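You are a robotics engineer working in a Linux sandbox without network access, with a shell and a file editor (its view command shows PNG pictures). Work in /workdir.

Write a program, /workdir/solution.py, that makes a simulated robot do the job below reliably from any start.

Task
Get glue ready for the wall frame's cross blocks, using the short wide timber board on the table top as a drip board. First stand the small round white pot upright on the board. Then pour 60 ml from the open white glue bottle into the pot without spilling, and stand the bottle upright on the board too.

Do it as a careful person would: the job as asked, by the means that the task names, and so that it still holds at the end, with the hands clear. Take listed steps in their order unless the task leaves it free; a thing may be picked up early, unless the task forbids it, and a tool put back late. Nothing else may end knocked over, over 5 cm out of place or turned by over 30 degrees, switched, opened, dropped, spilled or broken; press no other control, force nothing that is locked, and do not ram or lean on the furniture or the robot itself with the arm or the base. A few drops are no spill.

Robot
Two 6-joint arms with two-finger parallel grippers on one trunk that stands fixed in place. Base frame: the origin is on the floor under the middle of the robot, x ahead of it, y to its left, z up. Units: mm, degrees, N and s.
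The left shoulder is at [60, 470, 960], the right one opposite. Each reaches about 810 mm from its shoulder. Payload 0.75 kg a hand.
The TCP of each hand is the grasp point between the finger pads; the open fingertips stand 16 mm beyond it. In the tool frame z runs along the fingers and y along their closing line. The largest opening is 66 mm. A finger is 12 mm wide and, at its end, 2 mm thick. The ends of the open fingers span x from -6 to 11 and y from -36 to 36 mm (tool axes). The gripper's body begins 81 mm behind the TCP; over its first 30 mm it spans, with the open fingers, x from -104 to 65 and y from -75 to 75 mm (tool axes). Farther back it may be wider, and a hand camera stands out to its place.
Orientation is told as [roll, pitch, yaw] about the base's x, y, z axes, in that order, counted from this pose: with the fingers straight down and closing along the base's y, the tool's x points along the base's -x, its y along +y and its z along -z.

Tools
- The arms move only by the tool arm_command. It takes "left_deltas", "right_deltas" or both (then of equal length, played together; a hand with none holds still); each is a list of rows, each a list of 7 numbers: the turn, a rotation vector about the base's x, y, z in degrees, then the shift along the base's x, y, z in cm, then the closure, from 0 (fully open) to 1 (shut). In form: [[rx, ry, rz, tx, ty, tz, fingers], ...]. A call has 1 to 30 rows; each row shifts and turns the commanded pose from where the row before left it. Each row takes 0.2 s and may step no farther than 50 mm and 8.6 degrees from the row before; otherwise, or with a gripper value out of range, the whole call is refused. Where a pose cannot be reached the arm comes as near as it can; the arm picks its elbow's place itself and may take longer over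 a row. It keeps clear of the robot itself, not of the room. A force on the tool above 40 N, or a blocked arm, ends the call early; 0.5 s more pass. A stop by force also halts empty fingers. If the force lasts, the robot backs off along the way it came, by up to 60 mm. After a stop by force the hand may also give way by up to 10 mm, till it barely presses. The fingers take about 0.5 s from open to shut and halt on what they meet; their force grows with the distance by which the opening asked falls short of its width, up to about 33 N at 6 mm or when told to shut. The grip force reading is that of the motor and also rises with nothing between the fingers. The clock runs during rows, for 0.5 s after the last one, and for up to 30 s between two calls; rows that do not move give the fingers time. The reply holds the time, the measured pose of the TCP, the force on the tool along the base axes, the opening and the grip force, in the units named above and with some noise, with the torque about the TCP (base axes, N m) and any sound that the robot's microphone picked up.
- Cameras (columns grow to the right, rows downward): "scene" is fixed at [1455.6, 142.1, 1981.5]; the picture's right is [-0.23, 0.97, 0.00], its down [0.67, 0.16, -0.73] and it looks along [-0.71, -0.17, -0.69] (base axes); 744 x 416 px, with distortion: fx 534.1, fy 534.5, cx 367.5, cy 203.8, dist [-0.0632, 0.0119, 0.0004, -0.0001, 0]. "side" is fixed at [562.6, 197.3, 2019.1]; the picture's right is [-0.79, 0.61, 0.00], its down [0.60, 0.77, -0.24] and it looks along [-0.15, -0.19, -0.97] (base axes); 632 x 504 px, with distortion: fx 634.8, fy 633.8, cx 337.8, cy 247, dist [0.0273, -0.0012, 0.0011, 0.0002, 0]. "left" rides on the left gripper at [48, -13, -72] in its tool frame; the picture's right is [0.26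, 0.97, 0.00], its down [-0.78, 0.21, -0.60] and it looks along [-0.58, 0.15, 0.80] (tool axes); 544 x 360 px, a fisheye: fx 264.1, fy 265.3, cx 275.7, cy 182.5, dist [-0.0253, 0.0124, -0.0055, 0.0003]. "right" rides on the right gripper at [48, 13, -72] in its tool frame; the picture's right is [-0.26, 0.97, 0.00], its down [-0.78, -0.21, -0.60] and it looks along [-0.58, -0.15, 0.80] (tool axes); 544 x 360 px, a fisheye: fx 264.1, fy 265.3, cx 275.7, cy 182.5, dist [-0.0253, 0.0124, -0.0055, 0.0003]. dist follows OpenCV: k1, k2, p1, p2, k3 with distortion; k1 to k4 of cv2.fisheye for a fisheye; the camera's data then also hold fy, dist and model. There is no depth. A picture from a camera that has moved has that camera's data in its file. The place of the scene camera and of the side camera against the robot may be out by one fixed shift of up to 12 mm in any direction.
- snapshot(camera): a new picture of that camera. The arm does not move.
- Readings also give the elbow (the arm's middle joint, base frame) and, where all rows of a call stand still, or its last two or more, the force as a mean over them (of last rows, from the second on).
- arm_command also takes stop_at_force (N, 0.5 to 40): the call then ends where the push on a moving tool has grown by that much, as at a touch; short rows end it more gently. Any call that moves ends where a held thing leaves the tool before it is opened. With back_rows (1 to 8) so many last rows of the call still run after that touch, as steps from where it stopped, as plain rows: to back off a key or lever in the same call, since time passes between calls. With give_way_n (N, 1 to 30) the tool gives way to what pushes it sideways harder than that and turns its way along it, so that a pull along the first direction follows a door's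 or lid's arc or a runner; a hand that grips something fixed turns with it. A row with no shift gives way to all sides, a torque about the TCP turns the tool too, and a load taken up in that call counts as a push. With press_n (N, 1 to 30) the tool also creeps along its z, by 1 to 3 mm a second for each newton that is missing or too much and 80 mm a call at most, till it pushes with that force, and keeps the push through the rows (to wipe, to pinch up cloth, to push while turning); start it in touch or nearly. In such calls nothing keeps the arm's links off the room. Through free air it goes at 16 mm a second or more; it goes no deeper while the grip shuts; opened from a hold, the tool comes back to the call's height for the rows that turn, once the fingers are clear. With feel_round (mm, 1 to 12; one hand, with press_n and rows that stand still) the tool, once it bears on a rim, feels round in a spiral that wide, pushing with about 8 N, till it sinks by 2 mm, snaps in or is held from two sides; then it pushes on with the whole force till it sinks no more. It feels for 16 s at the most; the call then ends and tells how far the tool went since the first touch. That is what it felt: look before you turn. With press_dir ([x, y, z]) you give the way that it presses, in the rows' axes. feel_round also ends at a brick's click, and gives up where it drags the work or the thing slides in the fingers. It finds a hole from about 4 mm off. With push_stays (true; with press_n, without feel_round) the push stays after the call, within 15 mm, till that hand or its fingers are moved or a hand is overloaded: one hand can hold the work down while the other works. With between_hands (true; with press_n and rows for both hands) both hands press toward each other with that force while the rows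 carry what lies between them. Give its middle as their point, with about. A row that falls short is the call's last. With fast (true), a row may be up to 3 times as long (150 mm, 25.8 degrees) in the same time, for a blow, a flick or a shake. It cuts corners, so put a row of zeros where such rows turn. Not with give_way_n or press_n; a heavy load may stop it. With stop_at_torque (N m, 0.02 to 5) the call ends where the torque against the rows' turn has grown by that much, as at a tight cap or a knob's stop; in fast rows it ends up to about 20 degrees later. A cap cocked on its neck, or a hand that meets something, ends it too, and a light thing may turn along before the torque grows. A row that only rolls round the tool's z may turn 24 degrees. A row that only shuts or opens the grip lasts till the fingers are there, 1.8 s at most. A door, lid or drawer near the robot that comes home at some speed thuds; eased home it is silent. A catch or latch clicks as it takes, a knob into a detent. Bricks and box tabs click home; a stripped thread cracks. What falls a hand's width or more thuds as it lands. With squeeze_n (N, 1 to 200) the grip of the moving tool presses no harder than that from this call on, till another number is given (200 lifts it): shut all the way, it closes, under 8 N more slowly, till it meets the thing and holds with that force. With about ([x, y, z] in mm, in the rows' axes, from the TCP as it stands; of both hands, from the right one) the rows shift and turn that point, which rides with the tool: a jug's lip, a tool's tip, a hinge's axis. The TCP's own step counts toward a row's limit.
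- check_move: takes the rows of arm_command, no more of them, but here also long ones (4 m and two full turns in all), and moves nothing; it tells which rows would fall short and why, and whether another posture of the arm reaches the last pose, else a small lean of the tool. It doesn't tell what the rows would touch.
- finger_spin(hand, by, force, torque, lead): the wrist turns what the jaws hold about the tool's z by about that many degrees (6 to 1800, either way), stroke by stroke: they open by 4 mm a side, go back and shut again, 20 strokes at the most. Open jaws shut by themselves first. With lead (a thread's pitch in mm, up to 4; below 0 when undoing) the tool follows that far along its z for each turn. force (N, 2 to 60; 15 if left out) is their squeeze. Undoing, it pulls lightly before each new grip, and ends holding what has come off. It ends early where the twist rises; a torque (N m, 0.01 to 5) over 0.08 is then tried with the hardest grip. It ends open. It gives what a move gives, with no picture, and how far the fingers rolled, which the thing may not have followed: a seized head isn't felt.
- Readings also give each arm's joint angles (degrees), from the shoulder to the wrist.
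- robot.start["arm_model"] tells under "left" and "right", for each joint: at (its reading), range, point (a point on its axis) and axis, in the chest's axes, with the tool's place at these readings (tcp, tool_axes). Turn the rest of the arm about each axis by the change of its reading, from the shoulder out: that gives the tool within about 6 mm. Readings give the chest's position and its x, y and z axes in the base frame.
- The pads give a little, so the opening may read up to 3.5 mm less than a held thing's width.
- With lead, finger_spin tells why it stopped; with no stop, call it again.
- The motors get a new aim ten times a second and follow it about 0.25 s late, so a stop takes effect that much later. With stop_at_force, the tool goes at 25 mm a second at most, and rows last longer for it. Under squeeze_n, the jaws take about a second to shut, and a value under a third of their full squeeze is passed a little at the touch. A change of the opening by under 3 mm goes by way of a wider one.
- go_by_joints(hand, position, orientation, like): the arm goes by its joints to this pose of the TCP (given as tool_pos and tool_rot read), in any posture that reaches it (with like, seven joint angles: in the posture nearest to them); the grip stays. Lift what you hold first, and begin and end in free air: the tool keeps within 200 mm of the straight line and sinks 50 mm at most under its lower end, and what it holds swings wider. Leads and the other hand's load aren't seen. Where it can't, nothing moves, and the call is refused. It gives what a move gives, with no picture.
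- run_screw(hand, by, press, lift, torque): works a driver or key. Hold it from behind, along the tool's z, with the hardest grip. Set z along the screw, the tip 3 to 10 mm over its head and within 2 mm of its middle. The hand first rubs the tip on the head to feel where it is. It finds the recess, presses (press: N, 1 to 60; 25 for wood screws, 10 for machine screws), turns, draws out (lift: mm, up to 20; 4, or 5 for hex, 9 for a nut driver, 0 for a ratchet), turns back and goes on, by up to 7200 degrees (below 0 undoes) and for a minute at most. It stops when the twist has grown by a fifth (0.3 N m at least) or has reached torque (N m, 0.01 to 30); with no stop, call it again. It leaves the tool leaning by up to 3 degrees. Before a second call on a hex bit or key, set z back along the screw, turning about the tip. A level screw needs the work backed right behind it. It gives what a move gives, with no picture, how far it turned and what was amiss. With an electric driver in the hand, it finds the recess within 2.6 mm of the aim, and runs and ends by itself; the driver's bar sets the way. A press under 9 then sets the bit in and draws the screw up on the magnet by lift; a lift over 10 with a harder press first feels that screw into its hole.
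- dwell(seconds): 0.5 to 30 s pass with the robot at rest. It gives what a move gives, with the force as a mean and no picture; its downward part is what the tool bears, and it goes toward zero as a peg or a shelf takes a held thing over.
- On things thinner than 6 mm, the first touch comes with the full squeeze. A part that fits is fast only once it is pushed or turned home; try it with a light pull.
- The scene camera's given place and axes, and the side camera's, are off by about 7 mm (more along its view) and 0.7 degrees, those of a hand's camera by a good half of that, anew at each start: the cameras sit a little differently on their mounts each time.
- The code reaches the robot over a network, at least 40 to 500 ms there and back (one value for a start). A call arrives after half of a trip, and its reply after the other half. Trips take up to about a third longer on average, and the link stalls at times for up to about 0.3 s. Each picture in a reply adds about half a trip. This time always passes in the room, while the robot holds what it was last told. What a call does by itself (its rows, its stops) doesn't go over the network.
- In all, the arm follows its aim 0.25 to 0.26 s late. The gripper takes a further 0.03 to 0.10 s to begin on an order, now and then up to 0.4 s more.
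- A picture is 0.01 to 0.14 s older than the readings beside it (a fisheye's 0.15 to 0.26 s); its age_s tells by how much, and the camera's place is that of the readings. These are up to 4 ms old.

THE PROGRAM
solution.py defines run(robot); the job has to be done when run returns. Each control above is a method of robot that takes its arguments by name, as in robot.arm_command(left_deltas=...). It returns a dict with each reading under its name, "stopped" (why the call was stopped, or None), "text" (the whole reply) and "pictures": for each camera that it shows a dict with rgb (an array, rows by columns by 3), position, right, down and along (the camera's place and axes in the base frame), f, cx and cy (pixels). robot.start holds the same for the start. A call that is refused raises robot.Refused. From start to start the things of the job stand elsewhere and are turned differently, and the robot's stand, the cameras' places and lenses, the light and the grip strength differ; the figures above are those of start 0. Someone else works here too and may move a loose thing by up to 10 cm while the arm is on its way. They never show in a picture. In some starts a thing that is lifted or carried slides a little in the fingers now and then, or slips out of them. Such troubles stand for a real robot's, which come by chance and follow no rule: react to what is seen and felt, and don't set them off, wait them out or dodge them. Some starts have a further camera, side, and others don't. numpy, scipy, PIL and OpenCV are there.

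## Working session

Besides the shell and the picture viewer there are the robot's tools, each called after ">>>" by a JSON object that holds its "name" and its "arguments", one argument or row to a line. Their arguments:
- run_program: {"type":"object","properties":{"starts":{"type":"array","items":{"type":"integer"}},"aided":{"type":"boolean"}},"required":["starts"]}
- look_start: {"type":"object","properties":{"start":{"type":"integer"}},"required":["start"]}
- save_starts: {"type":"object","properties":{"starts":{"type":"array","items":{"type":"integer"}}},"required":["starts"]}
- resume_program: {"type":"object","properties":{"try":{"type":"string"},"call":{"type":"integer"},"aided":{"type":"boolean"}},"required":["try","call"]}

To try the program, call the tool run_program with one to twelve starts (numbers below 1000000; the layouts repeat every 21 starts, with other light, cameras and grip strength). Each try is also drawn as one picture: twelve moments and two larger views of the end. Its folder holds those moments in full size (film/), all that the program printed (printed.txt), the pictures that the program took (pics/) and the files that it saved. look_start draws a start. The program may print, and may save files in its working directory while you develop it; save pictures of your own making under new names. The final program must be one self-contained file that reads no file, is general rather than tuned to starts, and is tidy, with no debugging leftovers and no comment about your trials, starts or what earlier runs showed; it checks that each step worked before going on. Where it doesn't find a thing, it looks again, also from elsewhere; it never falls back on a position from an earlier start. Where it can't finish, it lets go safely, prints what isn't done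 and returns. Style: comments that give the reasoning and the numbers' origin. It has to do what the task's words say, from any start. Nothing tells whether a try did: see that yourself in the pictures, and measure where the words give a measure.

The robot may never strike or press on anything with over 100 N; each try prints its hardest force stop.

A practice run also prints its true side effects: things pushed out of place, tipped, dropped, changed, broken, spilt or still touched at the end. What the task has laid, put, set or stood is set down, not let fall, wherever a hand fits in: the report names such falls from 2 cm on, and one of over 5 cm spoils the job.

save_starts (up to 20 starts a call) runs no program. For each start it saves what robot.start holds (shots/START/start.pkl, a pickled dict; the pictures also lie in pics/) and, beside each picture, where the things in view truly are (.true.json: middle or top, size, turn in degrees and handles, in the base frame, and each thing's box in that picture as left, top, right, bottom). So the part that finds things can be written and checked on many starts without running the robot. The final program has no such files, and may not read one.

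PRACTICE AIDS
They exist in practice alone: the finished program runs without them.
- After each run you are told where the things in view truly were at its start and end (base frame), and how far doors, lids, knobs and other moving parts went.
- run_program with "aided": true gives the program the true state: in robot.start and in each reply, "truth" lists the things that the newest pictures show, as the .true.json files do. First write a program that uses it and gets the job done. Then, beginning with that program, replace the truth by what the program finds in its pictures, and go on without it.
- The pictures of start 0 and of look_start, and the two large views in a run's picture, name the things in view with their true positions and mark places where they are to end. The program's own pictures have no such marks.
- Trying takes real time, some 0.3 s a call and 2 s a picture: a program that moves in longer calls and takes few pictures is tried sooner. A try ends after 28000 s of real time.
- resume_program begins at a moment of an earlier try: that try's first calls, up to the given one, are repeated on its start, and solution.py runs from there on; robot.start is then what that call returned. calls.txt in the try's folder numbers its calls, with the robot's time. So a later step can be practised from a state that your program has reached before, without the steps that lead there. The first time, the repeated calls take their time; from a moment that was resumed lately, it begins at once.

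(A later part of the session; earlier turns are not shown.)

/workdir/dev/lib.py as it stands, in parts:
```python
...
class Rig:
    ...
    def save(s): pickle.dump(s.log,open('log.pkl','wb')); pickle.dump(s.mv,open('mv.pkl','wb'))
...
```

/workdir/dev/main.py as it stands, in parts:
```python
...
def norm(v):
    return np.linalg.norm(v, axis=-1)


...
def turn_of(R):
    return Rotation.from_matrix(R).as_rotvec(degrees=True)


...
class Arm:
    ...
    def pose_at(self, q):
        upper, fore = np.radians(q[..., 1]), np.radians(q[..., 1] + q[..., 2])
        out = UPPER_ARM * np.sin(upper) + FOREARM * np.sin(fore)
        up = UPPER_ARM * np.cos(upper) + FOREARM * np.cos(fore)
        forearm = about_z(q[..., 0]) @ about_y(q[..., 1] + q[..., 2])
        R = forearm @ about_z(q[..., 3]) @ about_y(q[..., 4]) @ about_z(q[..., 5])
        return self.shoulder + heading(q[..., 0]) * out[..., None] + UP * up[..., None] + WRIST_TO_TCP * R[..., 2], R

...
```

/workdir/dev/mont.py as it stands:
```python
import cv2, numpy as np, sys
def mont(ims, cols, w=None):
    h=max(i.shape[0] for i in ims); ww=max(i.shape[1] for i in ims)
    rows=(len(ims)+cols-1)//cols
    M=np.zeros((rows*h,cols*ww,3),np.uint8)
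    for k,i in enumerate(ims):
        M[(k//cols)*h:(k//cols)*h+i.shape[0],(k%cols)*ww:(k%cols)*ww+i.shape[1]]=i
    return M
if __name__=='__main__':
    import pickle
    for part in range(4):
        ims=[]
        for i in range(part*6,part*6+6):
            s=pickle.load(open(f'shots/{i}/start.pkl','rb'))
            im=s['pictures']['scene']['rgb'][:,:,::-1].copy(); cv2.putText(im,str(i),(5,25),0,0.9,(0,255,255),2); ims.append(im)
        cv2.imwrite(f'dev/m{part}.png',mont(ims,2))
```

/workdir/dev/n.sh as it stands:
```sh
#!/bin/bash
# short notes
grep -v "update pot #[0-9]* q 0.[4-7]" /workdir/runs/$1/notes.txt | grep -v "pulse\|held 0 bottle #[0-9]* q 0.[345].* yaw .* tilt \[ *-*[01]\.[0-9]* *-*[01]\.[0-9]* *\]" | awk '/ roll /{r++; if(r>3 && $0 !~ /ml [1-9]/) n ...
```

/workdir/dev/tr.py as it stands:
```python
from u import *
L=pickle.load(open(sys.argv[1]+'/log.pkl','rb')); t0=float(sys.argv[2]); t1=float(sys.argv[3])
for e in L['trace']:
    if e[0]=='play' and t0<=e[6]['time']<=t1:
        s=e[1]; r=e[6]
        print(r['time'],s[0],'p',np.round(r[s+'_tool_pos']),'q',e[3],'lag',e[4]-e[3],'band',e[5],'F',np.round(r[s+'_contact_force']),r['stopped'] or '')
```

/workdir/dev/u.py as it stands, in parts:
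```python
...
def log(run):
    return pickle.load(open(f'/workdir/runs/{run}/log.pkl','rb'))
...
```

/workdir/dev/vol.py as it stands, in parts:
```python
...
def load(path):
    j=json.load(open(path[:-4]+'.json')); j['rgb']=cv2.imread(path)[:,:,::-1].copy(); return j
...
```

```bash
cd /workdir/dev && ./n.sh 041_start135 260 | head -70; python3 tr.py ../runs/041_start135 90 200 | cut -c1-230
```

```text
[58] mount [ 0. -1.  4.] 0.95
[58] mount [ 0.  1. -1.] 0.91
[60] located board [-6.7 -8.4  0. ] [0.4, 0.32]
[60] located pot [-5.4 -8.4  0. ] [0.41, 0.52]
[60] located bottle [-9.1 -7.8  0. ] [0.27, 0.39]
[74] inspect [0.64, 0.64, 0.64, 0.64, 0.64] board #6 q 0.52 err [ 2.8  0.9 -6.3] yaw 4.26 tilt [-1.8 -0.8]
[74] aim [ 16.6 -12.    3.4]
[85] inspect [0.58, 0.58, 0.58] pot #7 q 0.47 err [-5.4  8.5 -2.5] yaw  tilt [-2.5 -0.2]
[85] aim [-1.4 -3.2  8.9]
[85] plan pot 50 -1 -2.74
[98] confirm pot #9 q 0.29 err [ -4.4 -10.6  -0.3] yaw  tilt [-0.4  2. ]
[102] STOP right stopped in row 3 (right hand): the force on the tool passed its limit at 40 N (the readings are from after the stop); the commanded pose is now the measured one [ 738.1 -315.8  937.6] [0.2, 0.5, 1.1] [ 16.9  62.4  30.1 -13.4  45.7  26.6]
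[106] STOP right stopped in row 3 (right hand): the force on the tool passed its limit at 40 N (the readings are from after the stop); the commanded pose is now the measured one [ 739.2 -318.7  935.3] [20.7, 5.4, 3.9] [ 16.5  62.3  30.8 -13.3  44.8  26.9]
[108] miss right [-1.3 -2.1 -6.4] [-0.2  0.8 -0.1]
[110] width 2.9
[112] set_down [-136.3  191.4    5.5] lean 3.62 1 slant 5.0 error [ -5.5 -17.8  -5.6] margin 54.53 stretch 554.15
[113] STOP right stopped in row 4 (right hand): the force on the tool passed its limit at 40 N (the readings are from after the stop); the commanded pose is now the measured one [ 715.2 -302.6 1024.7] [-32.3, -11.2, -10.5] [18.  54.7 28.5 -9.8 53.  21.7]
[118] update board #10 q 0.43 err [-6.6 -8.6 -0. ] yaw 4.22 tilt [-0.1  0. ]
[118] held 0,0 pot #10 q 0.53 err [-0.7 -6.  10.7] yaw  tilt [2.5 5.1]
[118] set_down [-10.4 -11.3 -10.6] lean 5.6 5 slant 0.0 error [  8.2 -13.1   1.4] margin 52.5 stretch 551.48
[120] update board #11 q 0.44 err [-6.4 -8.1  0. ] yaw 4.19 tilt [-0.1  0. ]
[120] held 0,0 pot #11 q 0.53 err [-2.7 -6.5 11.4] yaw  tilt [ 0.6 -0.5]
[120] set_down [-1.4 -1.1  2.5] lean 1.01 1 slant 0.0 error [  7.6 -12.6   1.4] margin 52.5 stretch 554.61
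[127] touch at 2.54 18.97 [ 0.2 -0.6 -0.4 -0.4  0.4  0.2]
[133] update board #12 q 0.44 err [-6.2 -7.9 -0.1] yaw 4.1 tilt [-0.1  0. ]
[133] ranged 14.59 0.48
[133] on board pot #12 q 0.48 err [  0.3 -10.1   9.8] yaw  tilt [0.4 0.9]
[133] STANDS pot spare 17.55 true margin 53.07
[138] inspect [0.44, 0.44, 0.43] bottle #13 q 0.39 err [ 4.1  7.2 -2. ] yaw 3.4 tilt [-1.1 -0.6]
[138] aim [  6.8 -13.6   2.8]
[138] plan bottle [16.4 30.4  5. ]
[155] update bottle #14 q 0.47 err [ -3.5 -10.9  -7.6] yaw 3.0 tilt [-3.2  0.5]
[160] update bottle #15 q 0.46 err [-10.2  -5.8   0.7] yaw 1.5 tilt [ 0.1 -0.3]
[165] width 41.5
[165] collar -1.0 1.0 0.65
[167] collar 0.0 -1.0 0.66
[177] inspect [0.78, 0.78] pot #18 q 0.55 err [-10.5  10.2  -7.6] yaw  tilt [-2.9  0. ]
[177] aim [-11.  -21.4  17.3]
[181] TROUBLE the right hand has run into something
[189] located board [-6.6 -8.6  0. ] [0.43, 0.43, 0.45, 0.45]
[189] located pot [-6.6 -9.   0. ] [0.69, 0.69, 0.93, 0.92]
[198] inspect [0.48, 0.48, 0.48] board #21 q 0.48 err [ -1.8   7.1 -12.5] yaw 0.19 tilt [-1.6  0.6]
[198] ranged 9.36 0.52
[198] aim [ 6.  -2.6 24.5]
[198] on board pot #21 q 0.52 err [-7.5 -8.3  7.1] yaw  tilt [-0.6 -0.1]
[198] STANDS pot spare 16.81 true margin 53.07
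[204] inspect [0.8, 0.79] pot #22 q 0.56 err [-11.1  11.   -7.2] yaw  tilt [-3.1 -0.1]
[204] aim [ -5.3 -12.6  11.2]
[204] collar 0.0 -1.0 0.66
[209] collar 0.0 -1.0 0.67
[216] collar 0.0 0.0 0.65
[216] held 0,0 bottle #26 q 0.51 err [22.6 64.7 19.2] yaw -0.07 tilt [3.8 2.7]
[216] roll 62.0 tilt 64.01 64 mouth [ 9.2 -3.5  0. ] error [ 2.   1.6 -2.3] str 570.57 ml 0.0
[220] collar 0.0 0.0 0.64
[220] held 0,0 bottle #28 q 0.45 err [21.1 73.3 22.5] yaw 0.21 tilt [0.3 0.9]
[220] roll 68.0 tilt 69.97 70 mouth [0.4 2.7 0. ] error [ 1.5  4.5 -3. ] str 558.09 ml 0.0
[225] collar 0.0 0.0 0.64
[225] held 0,0 bottle #30 q 0.44 err [22.8 73.3 25.3] yaw 0.29 tilt [ 0.3 -0.6]
[225] roll 74.0 tilt 76.55 76 mouth [ 0.3 -1.2  0. ] error [ 2.2  2.6 -2.5] str 560.29 ml 0.0
[227] collar 0.0 0.0 0.63
[227] held 0,0 bottle #32 q 0.43 err [24.6 75.1 25.5] yaw 0.96 tilt [-0.4 -0.6]
[229] collar 0.0 0.0 0.63
[229] held 0,0 bottle #34 q 0.43 err [25.2 74.6 24.4] yaw 1.18 tilt [0.4 0.8]
[230] collar 0.0 0.0 0.63
[230] held 0,0 bottle #36 q 0.44 err [26.4 75.9 24.9] yaw 1.64 tilt [0.4 1.1]
[232] collar 0.0 0.0 0.62
[232] held 0,0 bottle #38 q 0.43 err [25.9 74.9 25.9] yaw 1.03 tilt [0.1 0.6]
[234] collar 1.0 -1.0 0.61
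[234] runs at 85.54 88 ml 9.88
[237] collar 0.0 0.0 0.63
92.8 r p [ 573. -313. 1175.] q [ 22.8  25.3  47.  -16.6  71.   25.9] lag [ 0.3 -1.5 -0.8 -0.7 -0.  -0.1] band [ 1.   0.  -0.3 -1.   0.3 -0.4] F [ -4.  -2. -10.] 
95.4 r p [ 667. -272.  989.] q [ 23.2  46.2  49.8 -22.1  48.5  35.2] lag [-0.1 -0.8 -0.2 -0.5 -0.5  0.4] band [-1.   0.7  0.9 -0.5 -1.   1. ] F [-20.  -8.  -2.] 
98.1 r p [ 744. -302.  988.] q [ 16.5  62.7  21.1 -11.9  54.2  24.1] lag [ 0.  -0.2 -1.4  0.2  0.  -0.1] band [-0.   1.  -1.   1.   0.6 -0.5] F [-35. -10.  -7.] 
100.4 r p [ 745. -300.  933.] q [ 16.6  63.3  30.4 -13.7  45.   26.9] lag [ 0.2 -2.4 -1.1  0.1  0.5  0.1] band [ 1.  -1.  -0.3  0.6  1.   0.1] F [35. 10.  2.] 
102.0 r p [ 744. -298.  943.] q [ 16.9  62.4  30.1 -13.4  45.7  26.6] lag [0. 0. 0. 0. 0. 0.] band [0. 0. 0. 0. 0. 0.] F [0. 0. 1.] stopped in row 3 (right hand): the force on the tool passed its limit at 40 N (the readings are fr
103.0 r p [ 746. -296.  960.] q [ 16.8  62.3  27.6 -12.7  47.3  26.3] lag [ 0.  -2.3  0.7 -0.2 -0.8 -0. ] band [ 0.3 -1.   1.  -0.6 -1.  -0.1] F [-4. -1. -9.] 
104.3 r p [ 747. -299.  956.] q [ 16.7  62.3  28.4 -13.5  46.1  26.8] lag [-0.2 -1.9  2.   0.  -0.8  0.1] band [-1.  -0.6  1.   0.  -1.   0.4] F [32. 10.  3.] 
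105.5 r p [ 745. -301.  941.] q [ 16.5  62.3  30.8 -13.3  44.8  26.9] lag [0. 0. 0. 0. 0. 0.] band [0. 0. 0. 0. 0. 0.] F [21.  5.  4.] stopped in row 3 (right hand): the force on the tool passed its limit at 40 N (the readings are
106.7 r p [ 741. -300.  939.] q [ 16.5  62.3  30.7 -12.5  46.1  26. ] lag [-0.1 -1.7  0.9 -0.3 -0.9  0.2] band [-0.4 -1.   1.  -0.8 -1.   0.7] F [-1.  0. -6.] 
107.8 r p [ 746. -297.  952.] q [ 16.8  62.2  29.2 -13.2  45.9  26.6] lag [-0.  -1.2  0.4 -0.3 -0.8  0.3] band [-0.  -0.4 -0.1 -0.8 -0.6  1. ] F [-15.  -6.  -7.] 
109.5 r p [ 746. -297.  954.] q [ 16.9  62.2  29.1 -13.5  45.9  26.8] lag [-0.1 -1.2  0.6  0.  -0.8  0.1] band [-0.4 -0.5  0.3  0.  -0.6  0.4] F [-4. -2.  0.] 
111.5 r p [ 729. -300. 1015.] q [ 16.9  56.8  27.2 -11.7  53.4  24.2] lag [-0.1 -3.1  1.8 -0.2 -1.2  0.4] band [-0.7 -1.   1.  -0.7 -1.   1. ] F [ -1.  -0. -11.] 
112.8 r p [ 721. -285. 1030.] q [18.  54.7 28.5 -9.8 53.  21.7] lag [0. 0. 0. 0. 0. 0.] band [0. 0. 0. 0. 0. 0.] F [-32. -11. -10.] stopped in row 4 (right hand): the force on the tool passed its limit at 40 N (the readings are fr
116.2 r p [ 612. -108. 1020.] q [31.8 44.7 49.2  7.3 39.6  0.2] lag [ 0.6 -2.2  0.3 -0.1 -0.   0. ] band [ 1.  -1.   0.6 -0.3 -0.   0. ] F [27. 17.  4.] 
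117.4 r p [ 608. -104. 1024.] q [32.5 44.8 48.1  6.6 41.1  1. ] lag [ 0.3  0.7 -1.  -0.1  0.1 -0.1] band [-0.6  1.  -1.  -0.3  0.2 -0.4] F [-21. -14.  -6.] 
118.5 r p [ 610. -101. 1019.] q [32.5 45.6 48.   7.2 40.2  0.5] lag [ 0.   0.7 -1.3 -0.   0.3 -0.3] band [-1.   1.  -1.  -0.   0.8 -0.9] F [-23. -12.  -4.] 
120.2 r p [ 604. -105. 1008.] q [32.2 45.7 48.3  8.3 42.7 -7.5] lag [ 0.2 -1.8  0.2 -0.3  0.2 -0.3] band [ 0.4 -1.   1.  -0.8  0.6 -0.8] F [18. 12. -0.] 
122.0 r p [ 604. -104.  998.] q [32.2 45.6 50.6  9.4 40.1 -8.5] lag [ 0.2 -0.6 -0.4 -0.4  0.4  0.2] band [ 0.5  0.2 -0.3 -1.   1.   0.6] F [16. 11.  4.] 
123.0 r p [ 604. -105.  997.] q [32.1 45.7 50.7  9.  40.  -8.1] lag [ 0.3  0.7 -0.5 -0.7  0.4  0.3] band [ 0.8  1.  -0.6 -1.   0.9  0.9] F [-6. -5.  1.] 
124.0 r p [ 605. -106.  991.] q [32.1 46.2 50.7  8.4 40.  -8.1] lag [ 0.4  0.6 -0.3 -0.3 -0.  -0. ] band [ 1.   0.9 -0.1  0.1 -0.2 -0.1] F [-8. -5.  1.] 
125.0 r p [ 604. -104.  987.] q [32.1 46.2 51.5  9.7 39.  -9.1] lag [ 0.4  0.7  0.3 -0.7 -0.4  0.3] band [ 1.  1.  1. -1. -1.  1.] F [5. 4. 8.] 
126.2 r p [ 606. -104.  986.] q [32.1 46.3 51.8  9.3 37.7 -8.2] lag [ 0.5  0.7  0.6 -0.9  0.2 -0. ] band [ 1.   1.   1.  -1.   0.6 -0.1] F [12.  8. 13.] 
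127.2 r p [ 606. -104.  986.] q [32.2 46.2 52.2  9.  37.4 -8.5] lag [ 0.4  1.   0.6 -0.7  1.  -0.5] band [ 0.7  1.   1.  -0.6  1.  -1. ] F [22. 14. 14.] 
128.0 r p [ 605. -104.  986.] q [32.3 46.1 52.3  9.  37.4 -8.5] lag [ 0.2 -0.5 -0.5 -0.4  0.4  0.2] band [-0.8 -0.5 -1.   0.2 -0.7  1. ] F [7. 6. 1.] 
129.2 r p [ 605. -104.  986.] q [32.2 46.1 52.3  9.  37.4 -8.5] lag [ 0.2 -0.5 -0.5 -0.4  0.4  0.2] band [-0.7 -0.4 -1.   0.2 -0.7  1. ] F [7. 6. 1.] 
130.4 r p [ 605. -104.  986.] q [32.2 46.1 52.4  9.  37.4 -8.5] lag [ 0.2 -0.5 -0.6 -0.4  0.4  0.2] band [-0.7 -0.4 -1.   0.2 -0.7  1. ] F [8. 5. 0.] 
132.1 r p [ 606. -107. 1019.] q [32.  46.1 45.3  7.1 46.  -6.7] lag [ 0.5 -2.  -0.6 -0.3  0.2  0.2] band [ 0.9 -1.  -1.   0.6 -1.   1. ] F [ -2.  -2. -10.] 
133.3 r p [ 604. -103. 1028.] q [32.4 45.5 45.1  7.2 45.7 -6.3] lag [ 0.3 -2.3 -0.5  0.3 -0.3 -0.1] band [-0.1 -1.  -0.7  1.  -1.  -0.1] F [ 2.  0. -7.] 
136.5 l p [ 532.  373. 1166.] q [   2.3    5.6   86.7  -55.3   44.8 -114.9] lag [ 0.6 -2.4 -1.   0.8  0.7 -1. ] band [ 1.  -1.  -0.4  1.   1.  -1. ] F [14.  2.  5.] 
137.7 l p [ 535.  377. 1119.] q [   2.8    7.2   93.6  -62.6   40.8 -104.4] lag [ 0.6 -1.   0.2 -0.2  0.4  0.2] band [ 0.4  0.3  1.  -1.   0.2  1. ] F [-0.  0.  6.] 
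144.7 l p [ 536.  377. 1165.] q [   2.6    6.4   85.2  -53.1   45.6 -117.1] lag [ 0.5 -2.7 -1.1 -0.2  1.   0.1] band [ 0.3 -1.  -1.  -1.   1.   0.8] F [ 3.  0. -7.] 
151.3 l p [ 517.  242. 1166.] q [-48.4  26.9  66.5  76.3  78.7 -99.8] lag [-0.3 -0.9 -0.3  0.2  0.5  1.6] band [-1.   0.6  0.5  0.2 -0.4  1. ] F [-0.  1.  4.] 
152.3 l p [ 516.  229. 1168.] q [-50.3  29.7  68.   86.   81.5 -97.9] lag [-0.2 -1.2  0.5  0.7  0.3  1.2] band [-0.5  0.4  1.   1.  -1.  -0.2] F [1. 0. 4.] 
154.8 l p [514. 223. 987.] q [ -51.    43.2   84.    91.6   80.6 -126.1] lag [-0.2 -1.5  0.9  0.2 -0.3  0.6] band [-0.6  0.1  1.  -0.3 -1.  -1. ] F [ 2. -1.  6.] 
157.4 l p [563. 244. 975.] q [ -44.5   45.9   79.7   93.6   73.5 -126.9] lag [ 0.1 -1.8  0.2  0.1 -0.5  0.9] band [ 1.  -0.1 -0.5 -0.7 -1.  -0.2] F [-11.   9.   3.] 
158.4 l p [562. 246. 972.] q [ -44.3   45.9   79.9   93.1   73.2 -126.4] lag [ 0.1 -3.9  1.  -0.1 -0.4  1.1] band [ 0.8 -1.   1.  -1.  -0.8  0.4] F [ 11. -12.  -7.] 
159.6 l p [562. 247. 980.] q [ -44.3   44.9   80.1   93.    73.1 -126.7] lag [-0.1 -4.1  0.9 -0.1  0.   0.7] band [-0.3 -1.   0.7 -1.   0.6 -0.8] F [ 12. -10.  -6.] 
162.2 l p [616. 280. 988.] q [ -37.    47.2   74.4   97.    66.8 -124.3] lag [ 0.2 -1.5 -0.1  0.2 -0.3  1. ] band [ 1.   1.  -1.  -0.  -0.3  0.1] F [-14.   9.   3.] 
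163.2 l p [617. 281. 982.] q [ -36.9   48.1   74.1   96.9   67.2 -124.9] lag [ 0.1 -1.9  0.2 -0.4  0.   0.9] band [ 0.8  0.7 -0.4 -1.   0.5 -0.2] F [-13.  10.   3.] 
165.0 l p [617. 282. 982.] q [ -36.8   48.    74.    96.5   67.2 -124.8] lag [ 0.1 -1.8  0.3 -0.   0.   0.8] band [ 0.3  0.7 -0.3  0.1  0.5 -0.5] F [-5.  1.  2.] 
167.2 l p [ 618.  282. 1038.] q [ -36.7   42.9   70.9   92.4   66.2 -115.2] lag [ 0.  -4.4 -0.3 -0.2 -0.2  1.7] band [-0.1 -1.  -1.  -0.3 -0.2  1. ] F [  3.  -5. -10.] 
169.6 r p [ 528. -153. 1176.] q [32.2 27.2 46.1  6.1 62.8 -3.9] lag [ 0.5 -2.8  1.1 -0.6 -0.6  0.1] band [ 1.  -1.   1.  -1.  -1.   0.7] F [ -1.  -0. -10.] 
175.8 r p [ 551. -178. 1177.] q [ 18.6  20.6  73.   71.6  39.3 102.6] lag [ 0.3 -2.5  3.4  6.5 -1.6 -6.8] band [-0.6 -0.7  1.   1.  -1.  -1. ] F [20.  6.  4.] 
177.4 r p [ 552. -181. 1102.] q [18.7 22.8 85.7 93.6 35.7 75.9] lag [ 0.5  0.3  2.8  7.1  0.1 -7.6] band [ 1.   1.  -0.3  1.   1.  -1. ] F [3. 0. 6.] 
180.4 r p [ 545. -154. 1085.] q [22.3 24.5 84.4 89.2 33.2 78.8] lag [ 0.5  0.6  1.4  7.5  0.2 -7.9] band [ 0.7  1.  -1.   1.   1.  -1. ] F [-16.  -8.  -1.] 
181.2 r p [ 543. -153. 1082.] q [22.3 24.5 84.8 89.3 33.2 78.8] lag [ 0.5  0.3  2.4  7.   0.1 -7.6] band [ 0.5  0.7  0.9 -0.4  0.8 -0.1] F [4. 1. 6.] 
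182.9 r p [ 541. -148. 1166.] q [ 22.4  21.9  71.8  67.7  38.1 105.2] lag [ 0.4 -2.2  1.8  5.5 -1.3 -6. ] band [ 0.5 -1.  -0.2 -1.  -1.   1. ] F [ -0.   1. -10.] 
189.3 r p [ 308. -475. 1184.] q [ -5.6  -5.3  72.1   6.1 113.  -11.8] lag [ 0.2 -0.5  2.8 -0.6 -1.4 -0.5] band [-0.9  0.6  1.  -1.  -1.   1. ] F [-10.   2. -15.] 
198.2 r p [ 566. -276. 1199.] q [  5.9  17.8  71.5  67.7  49.8 106.2] lag [ 0.5 -0.6  3.3  5.3 -2.3 -5.5] band [ 0.7  0.5  1.   1.  -1.  -1. ] F [-18.  -3.  -7.] 
```

```bash
cd /workdir/dev && cat u.py | head -40; cat > l2.py <<'EOF'
from u import *
import sys
class A(M.Arm):
    def __init__(s): s.shoulder=np.zeros(3)
a=A()
rows=[]
for f in sorted(glob.glob('../runs/0[23]*/log.pkl')+glob.glob('../runs/04*/log.pkl')):
    try: L=pickle.load(open(f,'rb'))
    except Exception as e: continue
    stopped={'left':False,'right':False}
    for e in L['trace']:
        if e[0]!='play' or len(e)<8: continue
        s,q,c,r,held=e[1],e[3],e[4],e[6],e[7]
        if r['stopped'] or np.all(c==q): stopped[s]=True
        if stopped[s]: continue
        (p0,R0),(p1,R1)=a.pose_at(q),a.pose_at(c)
        rows.append((s=='left',held,*(c-q),M.norm(p1-p0),p0[2]-p1[2],M.norm(M.turn_of(R1@R0.T)),q[4],*e[5]))
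    del L
rows=np.array(rows); np.save('l2.npy',rows); print(len(rows))
np.set_printoptions(precision=1,suppress=True,linewidth=200)
for l in (0,1):
    for h in (0,1):
        x=rows[(rows[:,0]==l)&(rows[:,1]==h)]
        print('left' if l else 'right','held' if h else 'empty',len(x))
        for pc in (0,1,50,99,100): print('  ',pc,np.percentile(x[:,2:11],pc,axis=0))
        mid=x[:,2:8]-x[:,12:18]*M.FRICTION_BAND/2
        for pc in (1,50,99): print('   mid',pc,np.percentile(mid,pc,axis=0))
EOF
python3 l2.py
```

```text
import sys; sys.path.insert(0,'/workdir/dev')
import main as M, cv2, numpy as np, pickle, json, glob, time
from mont import mont
np.set_printoptions(precision=1,suppress=True,linewidth=200)
COL=[(255,0,0),(0,255,255),(0,255,0),(0,0,255),(255,0,255)]
NAME={'pot':'glue pot','bottle':'glue bottle','board':'dusty timber offcut'}
TH={'pot':M.POT,'bottle':M.BOTTLE,'board':M.BOARD}
def truth(i):
    th={}
    for f in glob.glob(f'/workdir/shots/{i}/pics/*.true.json'):
        for t in json.load(open(f))['things']: th[t['name']]=t
    return th
def start(i): return pickle.load(open(f'/workdir/shots/{i}/start.pkl','rb'))
def tp(t): return np.array([t['centre'][0],t['centre'][1],t['foot_top_z'][0]]),M.about_z(t['yaw'])
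def overlay(view,items,size=400,txt='',pad=12,dots=True):
    uvs=[M.contour_pixels(view,sh,p,R) for sh,p,R in items]
    uv=np.vstack([u[1] for u in uvs]); lo=np.maximum(uv.min(0)-pad,0); hi=np.minimum(uv.max(0)+pad,view.size); c=(lo+hi)/2; k=size/max((hi-lo).max(),20)
    A=np.array([[k,0,size/2-k*c[0]],[0,k,size/2-k*c[1]]])
    im=cv2.warpAffine(view.lens['rgb'][:,:,::-1].copy(),A,(size,size),flags=cv2.INTER_CUBIC)
    for _,u,n,kinds in uvs if dots else []:
        for a,b,kd in zip(u,n,kinds):
            a=np.clip(A@[*a,1],-999,2999); cv2.circle(im,(int(a[0]*16),int(a[1]*16)),16,COL[kd],-1,cv2.LINE_AA,4)
    cv2.putText(im,txt,(3,14),0,0.5,(0,255,255),1,cv2.LINE_AA)
    return im
def log(run):
    return pickle.load(open(f'/workdir/runs/{run}/log.pkl','rb'))
class FakeArm:
    def __init__(s,p): s.p=p; s.error=np.zeros(3); s.tilt=np.eye(3); s.levelled=False; s.R=np.eye(3); s.mount=np.zeros(3)
def shot(L,k):
    s=L['shots'][k]; pic=dict(s['pic']); pic['rgb']=cv2.imdecode(pic['rgb'],1)
    return M.View(pic,FakeArm(np.array(s['r'][s['cam']+'_tool_pos'])) if s['cam'] in('left','right') else None)
def fits(L,k):
    return [(e[2],e[3],e[4],e[5],e[6],M.Fit(*e[7])) for e in L['trace'] if e[0]=='fit' and e[1]==k]
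def drawn(L,k,size=400,full=False,dots=True):
    v=shot(L,k); im=v.lens['rgb'][:,:,::-1].copy(); UV=[]
    for e in L['trace']:
        if e[0]=='fit' and e[1]==k:
            v.pivot,v.eye,v.axes=e[4:7]; F=M.Fit(*e[7]); pv=e[8] if len(e)>8 and e[8] is not None else v.pivot
            _,uv,n,kinds=M.contour_pixels(v,TH[e[3]],pv+F.tilt@(F.foot-pv),F.tilt@F.axes); UV.append((uv,kinds))
    if full or not UV: A=np.array([[size/im.shape[0],0,0],[0,size/im.shape[0],0.]]); W=int(size*im.shape[1]/im.shape[0])
6323
right empty 1658
   0 [ -1.   -3.6  -2.5  -1.4  -1.2  -1.4   0.2 -47.4   0. ]
   1 [ -0.5  -3.1  -1.6  -0.7  -0.9  -0.8   0.3 -40.8   0.1]
   50 [ 0.  -0.5 -0.3  0.  -0.1  0.   9.  -8.4  1.1]
   99 [ 0.4  0.3  0.7  1.   0.7  1.  41.5  0.6  3.9]
   100 [ 0.8  0.5  1.1  1.6  1.2  1.5 47.5  3.3  4.2]
   mid 1 [-0.3 -2.2 -1.2 -0.4 -0.6 -0.6]
   mid 50 [ 0.  -1.  -0.4  0.1 -0.   0. ]
   mid 99 [0.3 0.  0.4 0.7 0.4 0.7]
right held 681
   0 [ -0.6  -3.8  -2.1  -1.2  -1.3  -1.7   0.2 -46.9   0.1]
   1 [ -0.4  -3.4  -1.4  -0.8  -1.   -1.2   1.1 -42.5   0.2]
   50 [ 0.1 -0.5 -0.1 -0.1 -0.1  0.  10.6 -8.6  1.3]
   99 [ 0.5  0.9  0.9  0.7  0.9  1.  42.6 13.   4.1]
   100 [ 0.7  1.3  1.1  0.8  1.3  2.2 46.9 17.7  4.5]
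   mid 1 [-0.3 -2.4 -1.1 -0.5 -0.8 -1. ]
   mid 50 [ 0.  -1.3 -0.2  0.  -0.2  0. ]
   mid 99 [ 0.4 -0.2  0.5  0.4  0.7  0.7]
left empty 1562
   0 [ -1.7  -4.1  -2.2  -4.1  -4.5  -4.    0.1 -47.    0. ]
   1 [ -0.5  -3.   -1.4  -1.8  -0.8  -2.4   0.3 -40.1   0.1]
   50 [-0.  -1.  -0.2 -0.  -0.  -0.1 10.5 -9.6  1.3]
   99 [ 0.6  0.4  0.6  2.2  0.7  2.  40.3  0.9  3.6]
   100 [ 0.9  2.   4.1  4.5  1.1  4.1 47.4 15.   4.2]
   mid 1 [-0.4 -2.2 -1.  -1.6 -0.5 -2.1]
   mid 50 [-0.  -1.  -0.3  0.  -0.  -0.1]
   mid 99 [0.5 0.  0.3 2.1 0.5 1.7]
left held 2422
   0 [ -0.5  -4.9  -2.4  -6.   -1.8  -4.8   0.3 -59.9   0.1]
   1 [ -0.4  -3.8  -1.7  -2.   -0.9  -1.9   2.  -52.9   0.3]
   50 [  0.   -0.9  -0.5   0.3  -0.1   0.1  17.6 -17.3   1.8]
   99 [ 0.3  0.7  0.7  2.   0.7  2.1 54.7 10.3  4.6]
   100 [ 0.7  6.4  1.7  4.6  1.   6.5 96.3 95.9  9.5]
   mid 1 [-0.3 -2.8 -1.4 -1.7 -0.6 -1.6]
   mid 50 [ 0.  -1.5 -0.6  0.3 -0.   0.1]
   mid 99 [ 0.3 -0.3  0.3  1.8  0.5  2.2]
```

```bash
cd /workdir/dev && awk '/^\[(17[5-9]|1[89][0-9]|2[0-9][0-9])\]/' ../runs/035_start133/notes.txt | cut -c1-330 | grep -v collar; python3 tr.py ../runs/035_start133 180 245 | cut -c1-200 | grep " l p"
```

```text
[179] inspect [0.48, 0.48] board #55 q 0.48 err [  7.9 -14.7  -0.1] yaw -1.85 tilt [ 5.7 -0.7]
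[179] ranged 14.61 0.46
[179] aim [ 23.8 -10.5   9.7]
[179] on board pot #55 q 0.47 err [10.9 -3.8 11.1] yaw  tilt [-1.   0.4]
[179] held 0,0 bottle #56 q 0.44 err [14.  -5.6  4.3] yaw -2.25 tilt [2.2 2.9]
[179] set_down [ 59.5 -63.8 -24.8] lean 3.52 3 slant 1.75 error [24.8  5.9  1.6] margin 56.33 stretch 575.96
[187] update board #58 q 0.46 err [10.6 -4.  -0.2] yaw -1.77 tilt [-0.  0.]
[187] ranged 13.31 0.46
[187] held 0,0 bottle #58 q 0.4 err [14.3 -5.7  6.9] yaw -3.97 tilt [-3.2 -1.2]
[187] set_down [ -4.1   9.6 -12.2] lean 5.13 6 slant 1.75 error [26.7  4.6 12.3] margin 56.28 stretch 573.66
[191] hop refused [ -41.4   57.6   40.4  109.3   -7.1 -109. ] [-44.4  53.9  40.   38.4   6.5 -38.2]
[192] TEXT ["left hand out of reach, approached as far as the arm can: row 1 (row 1: the arm can't take that pose from this posture; short by 2.0 mm and 6.0 degrees)"]
[192] STOP left None [ 634.   -39.5 1054.8] [17.3, -6.4, -15.9] [ -42.    57.6   40.8  120.7   -5.  -120.6]
[192] hop refused [ -42.    57.6   40.8  120.7   -5.  -120.6] [-44.6  55.5  41.2  51.8   6.2 -51.7]
[192] TEXT ["left hand out of reach, approached as far as the arm can: row 1 (row 1: the arm can't take that pose from this posture; short by 16.0 mm and 6.0 degrees)"]
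[192] STOP left None [ 633.6  -39.1 1056.2] [16.3, -5.9, -13.1] [ -42.3   57.3   40.9  132.3   -4.3 -132. ]
[192] hop refused [ -42.3   57.3   40.9  132.3   -4.3 -132. ] [-44.7  55.4  41.4  57.4   6.4 -57.2]
[193] TEXT ["left hand out of reach, approached as far as the arm can: row 1 (row 1: the arm can't take that pose from this posture; short by 15.0 mm and 6.0 degrees)"]
[193] STOP left None [ 633.   -38.6 1059.6] [20.9, -6.2, -12.2] [ -42.6   56.9   41.3  141.7   -3.4 -141.5]
[193] TROUBLE something stops the left arm
[206] located board [13.9 -6.6  0. ] [0.41, 0.41, 0.56, 0.55]
[206] located pot [13.6 -7.5  0. ] [0.42, 0.42, 0.78, 0.78]
[215] inspect [0.51, 0.51] board #61 q 0.48 err [  9.9 -11.3  -0.9] yaw -2.14 tilt [ 6.5 -0.4]
[215] ranged 15.76 0.44
[215] aim [ 38.6 -14.8  18.1]
[218] inspect [0.51, 0.51, 0.51] board #62 q 0.48 err [14.1 -9.1 -1.8] yaw -2.17 tilt [-0.3 -0.6]
[218] ranged 14.46 0.44
[218] aim [-0.5  7.1 -0.4]
[218] on board pot #62 q 0.44 err [15.5 -5.1 10.3] yaw  tilt [-0.6  0.7]
[218] STANDS pot spare 24.11 true margin 62.59
[222] inspect [0.5, 0.5] board #63 q 0.48 err [13.2 -4.2 -2.2] yaw -1.94 tilt [-0.6 -0.1]
[222] ranged 15.47 0.45
[222] aim [ 24.4 -11.6  20. ]
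[224] inspect [0.51, 0.51, 0.51] board #64 q 0.48 err [16.6 -6.5 -1.8] yaw -2.14 tilt [0.6 0. ]
[224] ranged 15.56 0.44
[224] aim [ 4.8 -0.3  2.4]
[224] on board pot #64 q 0.44 err [15.6 -3.6 10.8] yaw  tilt [-0.9  0.6]
[224] set_down [  34.5 -315.    -0. ] lean 1.73 4 slant 1.75 error [26.7  4.6 12.3] margin 56.26 stretch 575.28
[231] update board #67 q 0.47 err [14.2 -6.3 -0.3] yaw -2.16 tilt [-0.2  0. ]
[231] ranged 14.41 0.45
[231] held 0,0 bottle #67 q 0.41 err [15.5 -6.4  5.7] yaw -9.05 tilt [-2.5 -1.9]
[231] set_down [3.2 9.3 5. ] lean 4.62 6 slant 1.75 error [28.7  1.8  7.2] margin 56.2 stretch 581.03
[235] hop refused [ -41.7   57.3   42.4  115.6   -7.1 -114.5] [-44.9  54.4  41.1  55.7   7.2 -55.1]
[236] TEXT ["left hand out of reach, approached as far as the arm can: row 2 (row 2: the arm can't take that pose from this posture; short by 12.0 mm and 6.0 degrees)"]
[236] STOP left None [ 636.4  -41.5 1047.3] [9.1, -5.0, -11.0] [ -43.1   57.4   42.3  113.9    0.  -112.9]
[244] miss left [1.3 1.8 8.9] [-0.2 -1.2 -0.3]
[244] update board #69 q 0.48 err [14.3 -5.2 -0.2] yaw -2.15 tilt [-0.1 -0. ]
[244] ranged 14.33 0.46
[244] held 0,0 bottle #69 q 0.41 err [16.6 -5.5  2.5] yaw -7.36 tilt [0.6 1.4]
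[244] set_down [ 0.7  3.4 20.2] lean 1.37 1 slant 1.75 error [23.6  4.  -4.3] margin 48.7 stretch 576.05
[253] touch at 1.8 8.62 [ 0.2 -0.8  0.4  0.5  0.9 -0.9]
[259] update board #70 q 0.46 err [14.6 -4.4 -0.2] yaw -2.15 tilt [-0.1  0. ]
[259] ranged 13.73 0.46
[259] on board bottle #70 q 0.42 err [19.6 -1.1  1.4] yaw -5.29 tilt [0.1 0.6]
[259] STANDS bottle spare 18.46 true margin 54.76
[276] located board [13.9 -6.6  0. ] [0.3, 0.3, 0.16, 0.45, 0.45]
[276] located pot [13.7 -7.3  0. ] [0.22, 0.22, 0.75, 0.75]
[276] located bottle [14.8 -5.7  0. ] [0.38, 0.38, 0.77, 0.77]
183.5 l p [ 576.  -12. 1078.] q [ -45.5   45.2   56.6   99.7    8.9 -103.1] lag [ 0.2 -0.6 -0.9  2.  -0.5 -1.8] band [ 0.8  1.  -0.3  1.  -0.6 -1. ] F [-13.  10.   6.] 
184.9 l p [ 594.  -34. 1067.] q [ -41.7   52.4   44.7  132.4   -8.1 -133.1] lag [ 0.1 -0.6 -1.  -0.4  0.3  0.5] band [ 0.4  1.  -0.5 -1.   1.   1. ] F [-20.   8.   4.] 
186.2 l p [ 603.  -43. 1062.] q [ -41.2   56.6   36.4  145.6  -14.3 -145. ] lag [ 0.2 -0.4 -1.6 -0.3 -0.6  0.3] band [ 1.   1.  -1.  -0.8 -1.   0.3] F [-26.  14.  -1.] 
187.2 l p [ 605.  -44. 1057.] q [ -41.2   57.4   35.7  145.6  -14.4 -145.1] lag [ 0.3 -0.5 -1.2 -1.4 -0.   1.4] band [ 1.   0.9 -0.2 -1.   0.5  1. ] F [-25.  14.  -1.] 
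190.6 l p [ 608.  -44. 1046.] q [ -41.4   57.6   40.4  109.3   -7.1 -109. ] lag [-0.2 -3.8  0.5 -4.7  0.6  4.7] band [-1. -1.  1. -1.  1.  1.] F [ 16.  -9. -15.] 
191.5 l p [ 607.  -44. 1042.] q [ -42.    57.6   40.8  120.7   -5.  -120.6] lag [0. 0. 0. 0. 0. 0.] band [0. 0. 0. 0. 0. 0.] F [ 17.  -6. -16.] 
192.3 l p [ 607.  -44. 1044.] q [ -42.3   57.3   40.9  132.3   -4.3 -132. ] lag [0. 0. 0. 0. 0. 0.] band [0. 0. 0. 0. 0. 0.] F [ 16.  -6. -13.] 
193.2 l p [ 606.  -43. 1047.] q [ -42.6   56.9   41.3  141.7   -3.4 -141.5] lag [0. 0. 0. 0. 0. 0.] band [0. 0. 0. 0. 0. 0.] F [ 21.  -6. -12.] 
194.1 l p [ 604.  -24. 1023.] q [ -41.    54.5   46.7  138.8   -6.7 -137.3] lag [ 0.4 -2.9  0.4 -0.6 -0.6  0.8] band [ 1.  -1.   0.8 -1.  -1.   1. ] F [ 19. -10.  -8.] 
199.4 l p [ 571.  265. 1021.] q [ -5.5  30.5  84.6  99.2 -51.7 -77.4] lag [ 0.2 -2.7 -0.3 -0.6 -0.6 -0.1] band [ 0.3 -0.8 -0.5 -1.  -1.  -1. ] F [20. -3. -4.] 
200.6 l p [ 568.  267. 1040.] q [ -5.1  28.7  84.4  98.9 -52.6 -77.5] lag [-0.  -2.8 -1.  -0.6 -0.  -0.3] band [-1.  -0.9 -1.  -1.   0.7 -1. ] F [  1.  -1. -11.] 
231.4 l p [ 599.  -45. 1040.] q [ -41.7   57.5   36.5  152.   -16.4 -150.3] lag [-0.  -0.7 -1.1 -0.4  0.4  0.1] band [-1.   1.  -1.  -0.4  1.   0.4] F [-24.  17.  -1.] 
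234.8 l p [ 603.  -44. 1031.] q [ -41.7   57.3   42.4  115.6   -7.1 -114.5] lag [-0.2 -3.7  0.2 -3.9  0.7  3.8] band [-1. -1.  1. -1.  1.  1.] F [ 19.  -9. -14.] 
235.8 l p [ 608.  -43. 1040.] q [ -43.1   57.4   42.3  113.9    0.  -112.9] lag [0. 0. 0. 0. 0. 0.] band [0. 0. 0. 0. 0. 0.] F [  9.  -5. -11.] 
237.2 l p [ 607.  -42. 1038.] q [-44.6  57.4  42.5  83.4   5.7 -82.3] lag [-0.2 -1.1 -0.8 -1.7  0.4  1.4] band [-1. -1. -1. -1.  1.  1.] F [-3.  5.  4.] 
241.2 l p [ 608.  -38. 1031.] q [-42.9  59.1  32.8   0.2  20.6   0.8] lag [-0.1 -0.1 -0.4 -0.1  0.1 -0.6] band [-0.2 -0.  -0.2  1.   0.2 -1. ] F [-24.  22.  -1.] 
242.2 l p [ 607.  -39. 1031.] q [-42.8  58.9  33.4  -0.1  19.7   0.6] lag [-0.5 -1.9 -0.8  0.5  0.3 -1.3] band [-1.  -1.  -0.9  1.   0.8 -1. ] F [ 28. -23.   6.] 
243.1 l p [ 604.  -41. 1031.] q [-43.3  58.9  33.    0.7  20.9  -0.9] lag [-0.3 -2.8 -1.   0.3 -0.2 -0.6] band [ 0.  -1.  -1.   0.3 -0.7  1. ] F [ -5.   7. -10.] 
244.1 l p [ 603.  -41. 1036.] q [-43.4  58.6  32.7   1.1  20.8  -1.5] lag [ 0.1 -3.4 -0.9 -0.8 -0.8  0.8] band [ 1.  -1.  -0.9 -1.  -1.   1. ] F [ 12. -11.  -5.] 
```

View /workdir/runs/036_start139/film.png

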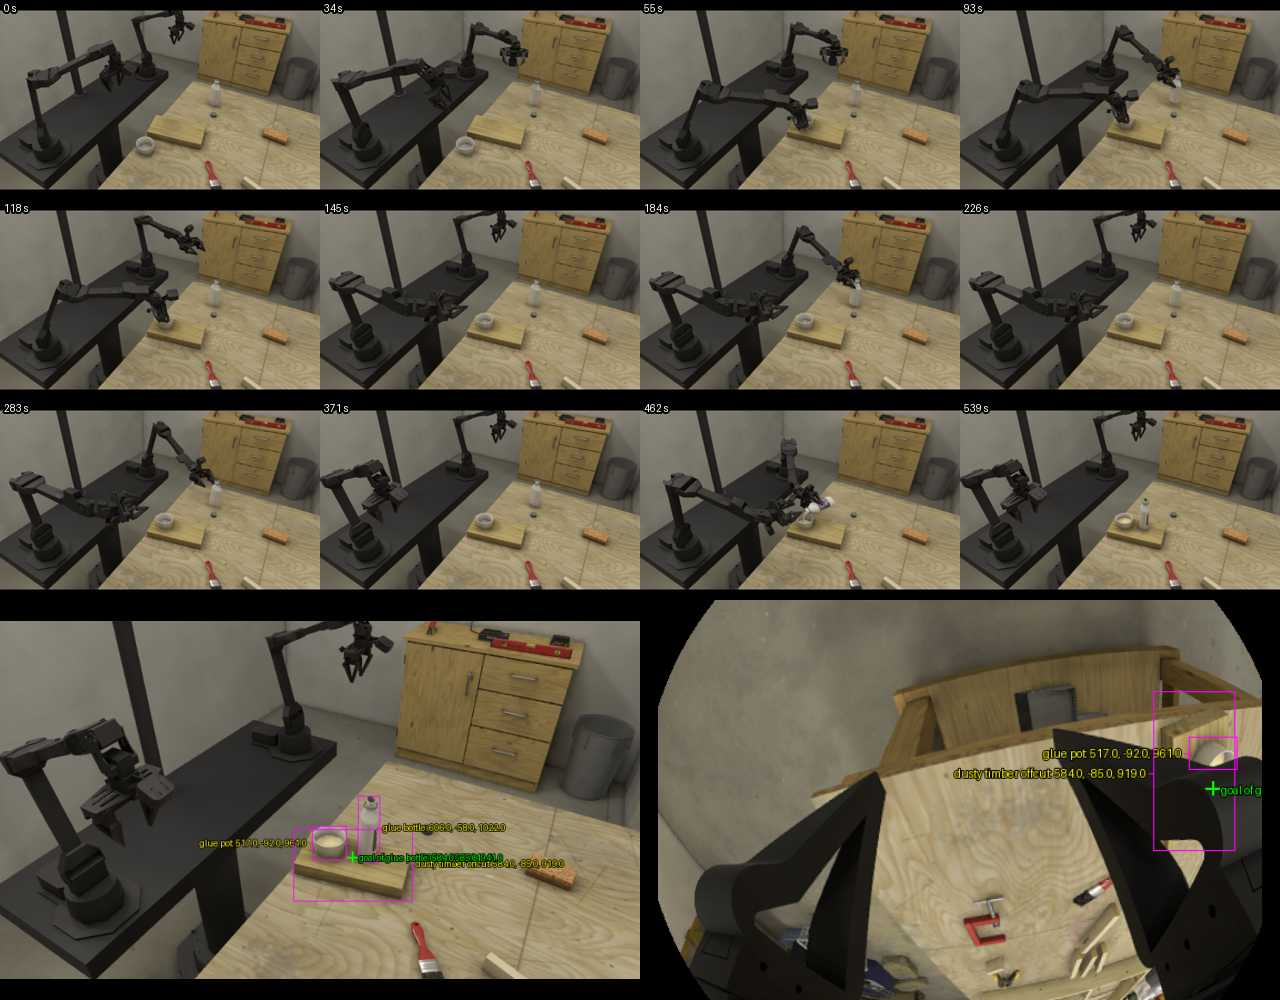

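```bash
cd /workdir/dev && grep -n "19[01]\.[0-9] s\|18[4-9]\.[0-9] s" ../runs/035_start133/calls.txt; ls ../runs/036_start139/pics | grep left.png | tr '\n' ' '; python3 vol.py 036_start134:536:-52 036_start136:559:26 036_start137:537:22 036_start138:494:95 036_start139:517:-92 036_start140:602:-55 036_start141:585:-87
```

```text
140:140 184.9 s go_by_joints
141:141 186.2 s arm_command
142:142 187.2 s arm_command
143:143 187.3 s snapshot
144:144 187.4 s snapshot
145:145 190.6 s arm_command
146:146 191.5 s arm_command
000_left.png 008_left.png 026_left.png 040_left.png 043_left.png 052_left.png 054_left.png 058_left.png 060_left.png 102_left.png 109_left.png 112_left.png 116_left.png 118_left.png 146_left.png 153_left.png 156_left.png 161_left.png 163_left.png 196_left.png 203_left.png 205_left.png 208_left.png 210_left.png 231_left.png 237_left.png 239_left.png 243_left.png 245_left.png 249_left.png 253_left.png 255_left.png 259_left.png 262_left.png 266_left.png 269_left.png 272_left.png 275_left.png 280_left.png 283_left.png 287_left.png 294_left.png 300_left.png 306_left.png 313_left.png 320_left.png 324_left.png 036_start134 [('far', '198_right.png', np.float64(0.5), np.float64(60.2)), ('close', '176_right.png', np.float64(0.58), np.float64(60.9))]
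036_start136 [('far', '214_right.png', np.float64(0.48), np.float64(58.6)), ('close', '186_right.png', np.float64(0.55), np.float64(58.1))]
036_start137 [('far', '182_right.png', np.float64(0.45), np.float64(60.0)), ('close', '158_right.png', np.float64(0.52), np.float64(58.1))]
036_start138 [('far', '179_right.png', np.float64(0.46), np.float64(58.4)), ('close', '158_right.png', np.float64(0.52), np.float64(60.0))]
036_start139 [('far', '336_right.png', np.float64(0.46), np.float64(61.7)), ('close', '314_right.png', np.float64(0.52), np.float64(60.5))]
036_start140 [('far', '187_right.png', np.float64(0.46), np.float64(64.9)), ('close', '163_right.png', np.float64(0.55), np.float64(63.6))]
036_start141 [('far', '197_right.png', np.float64(0.38), np.float64(62.4)), ('close', '163_right.png', np.float64(0.51), np.float64(61.5))]
```

```bash
cd /workdir/dev && python3 - <<'EOF'
import cv2, json, numpy as np
from mont import mont
ims=[]
for n in ('058','060','116','118','161','163','208','210','243','245'):
    im=cv2.imread(f'../runs/036_start139/pics/{n}_left.png'); j=json.load(open(f'../runs/036_start139/pics/{n}_left.json'))
    cv2.putText(im,n+' z=%d'%j['position'][2],(5,20),0,0.7,(0,255,255),2); ims.append(cv2.resize(im,(408,270)))
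cv2.imwrite('v.png',mont(ims,4))
EOF
sed -n '/^def collar_drop/,/^def /p' src/b_vision.py
```

```text
def collar_drop(view, foot, axes):
    """By how much the collar of a held bottle shows too low for this pose, in the holding hand's own view; or None."""
    eye = (view.eye - foot) @ axes
    out = heading(bearing(eye) + np.linspace(-60, 60, 21))
    drops, aside = grid(np.arange(-24, 75), np.arange(-12, 13))
    ring = COLLAR_RADIUS * out + (np.outer(COLLAR_Z - drops, UP) + np.outer(aside, heading(bearing(eye) + 90)))[:, None]
    across = unit(np.cross(np.cross(UP, out), ring - eye))
    # The collar is a dark band about 3 mm wide. Fully in view it scores 0.55 and more, the label's letters under 0.3.
    here, a, b = (view.sample(view.smooth, view.project(foot + (ring + mm * across) @ axes.T))[..., 0]
                  for mm in (0, 3, -3))
    dip = np.maximum(np.minimum(a, b) - here, 0)
    score = np.mean(dip / (dip + 0.3), 1)
    note("collar", drops[score.argmax()], aside[score.argmax()], score.max())  # DEV
    return drops[score.argmax()] if score.max() > 0.45 else None


def pot_inside(z):
```

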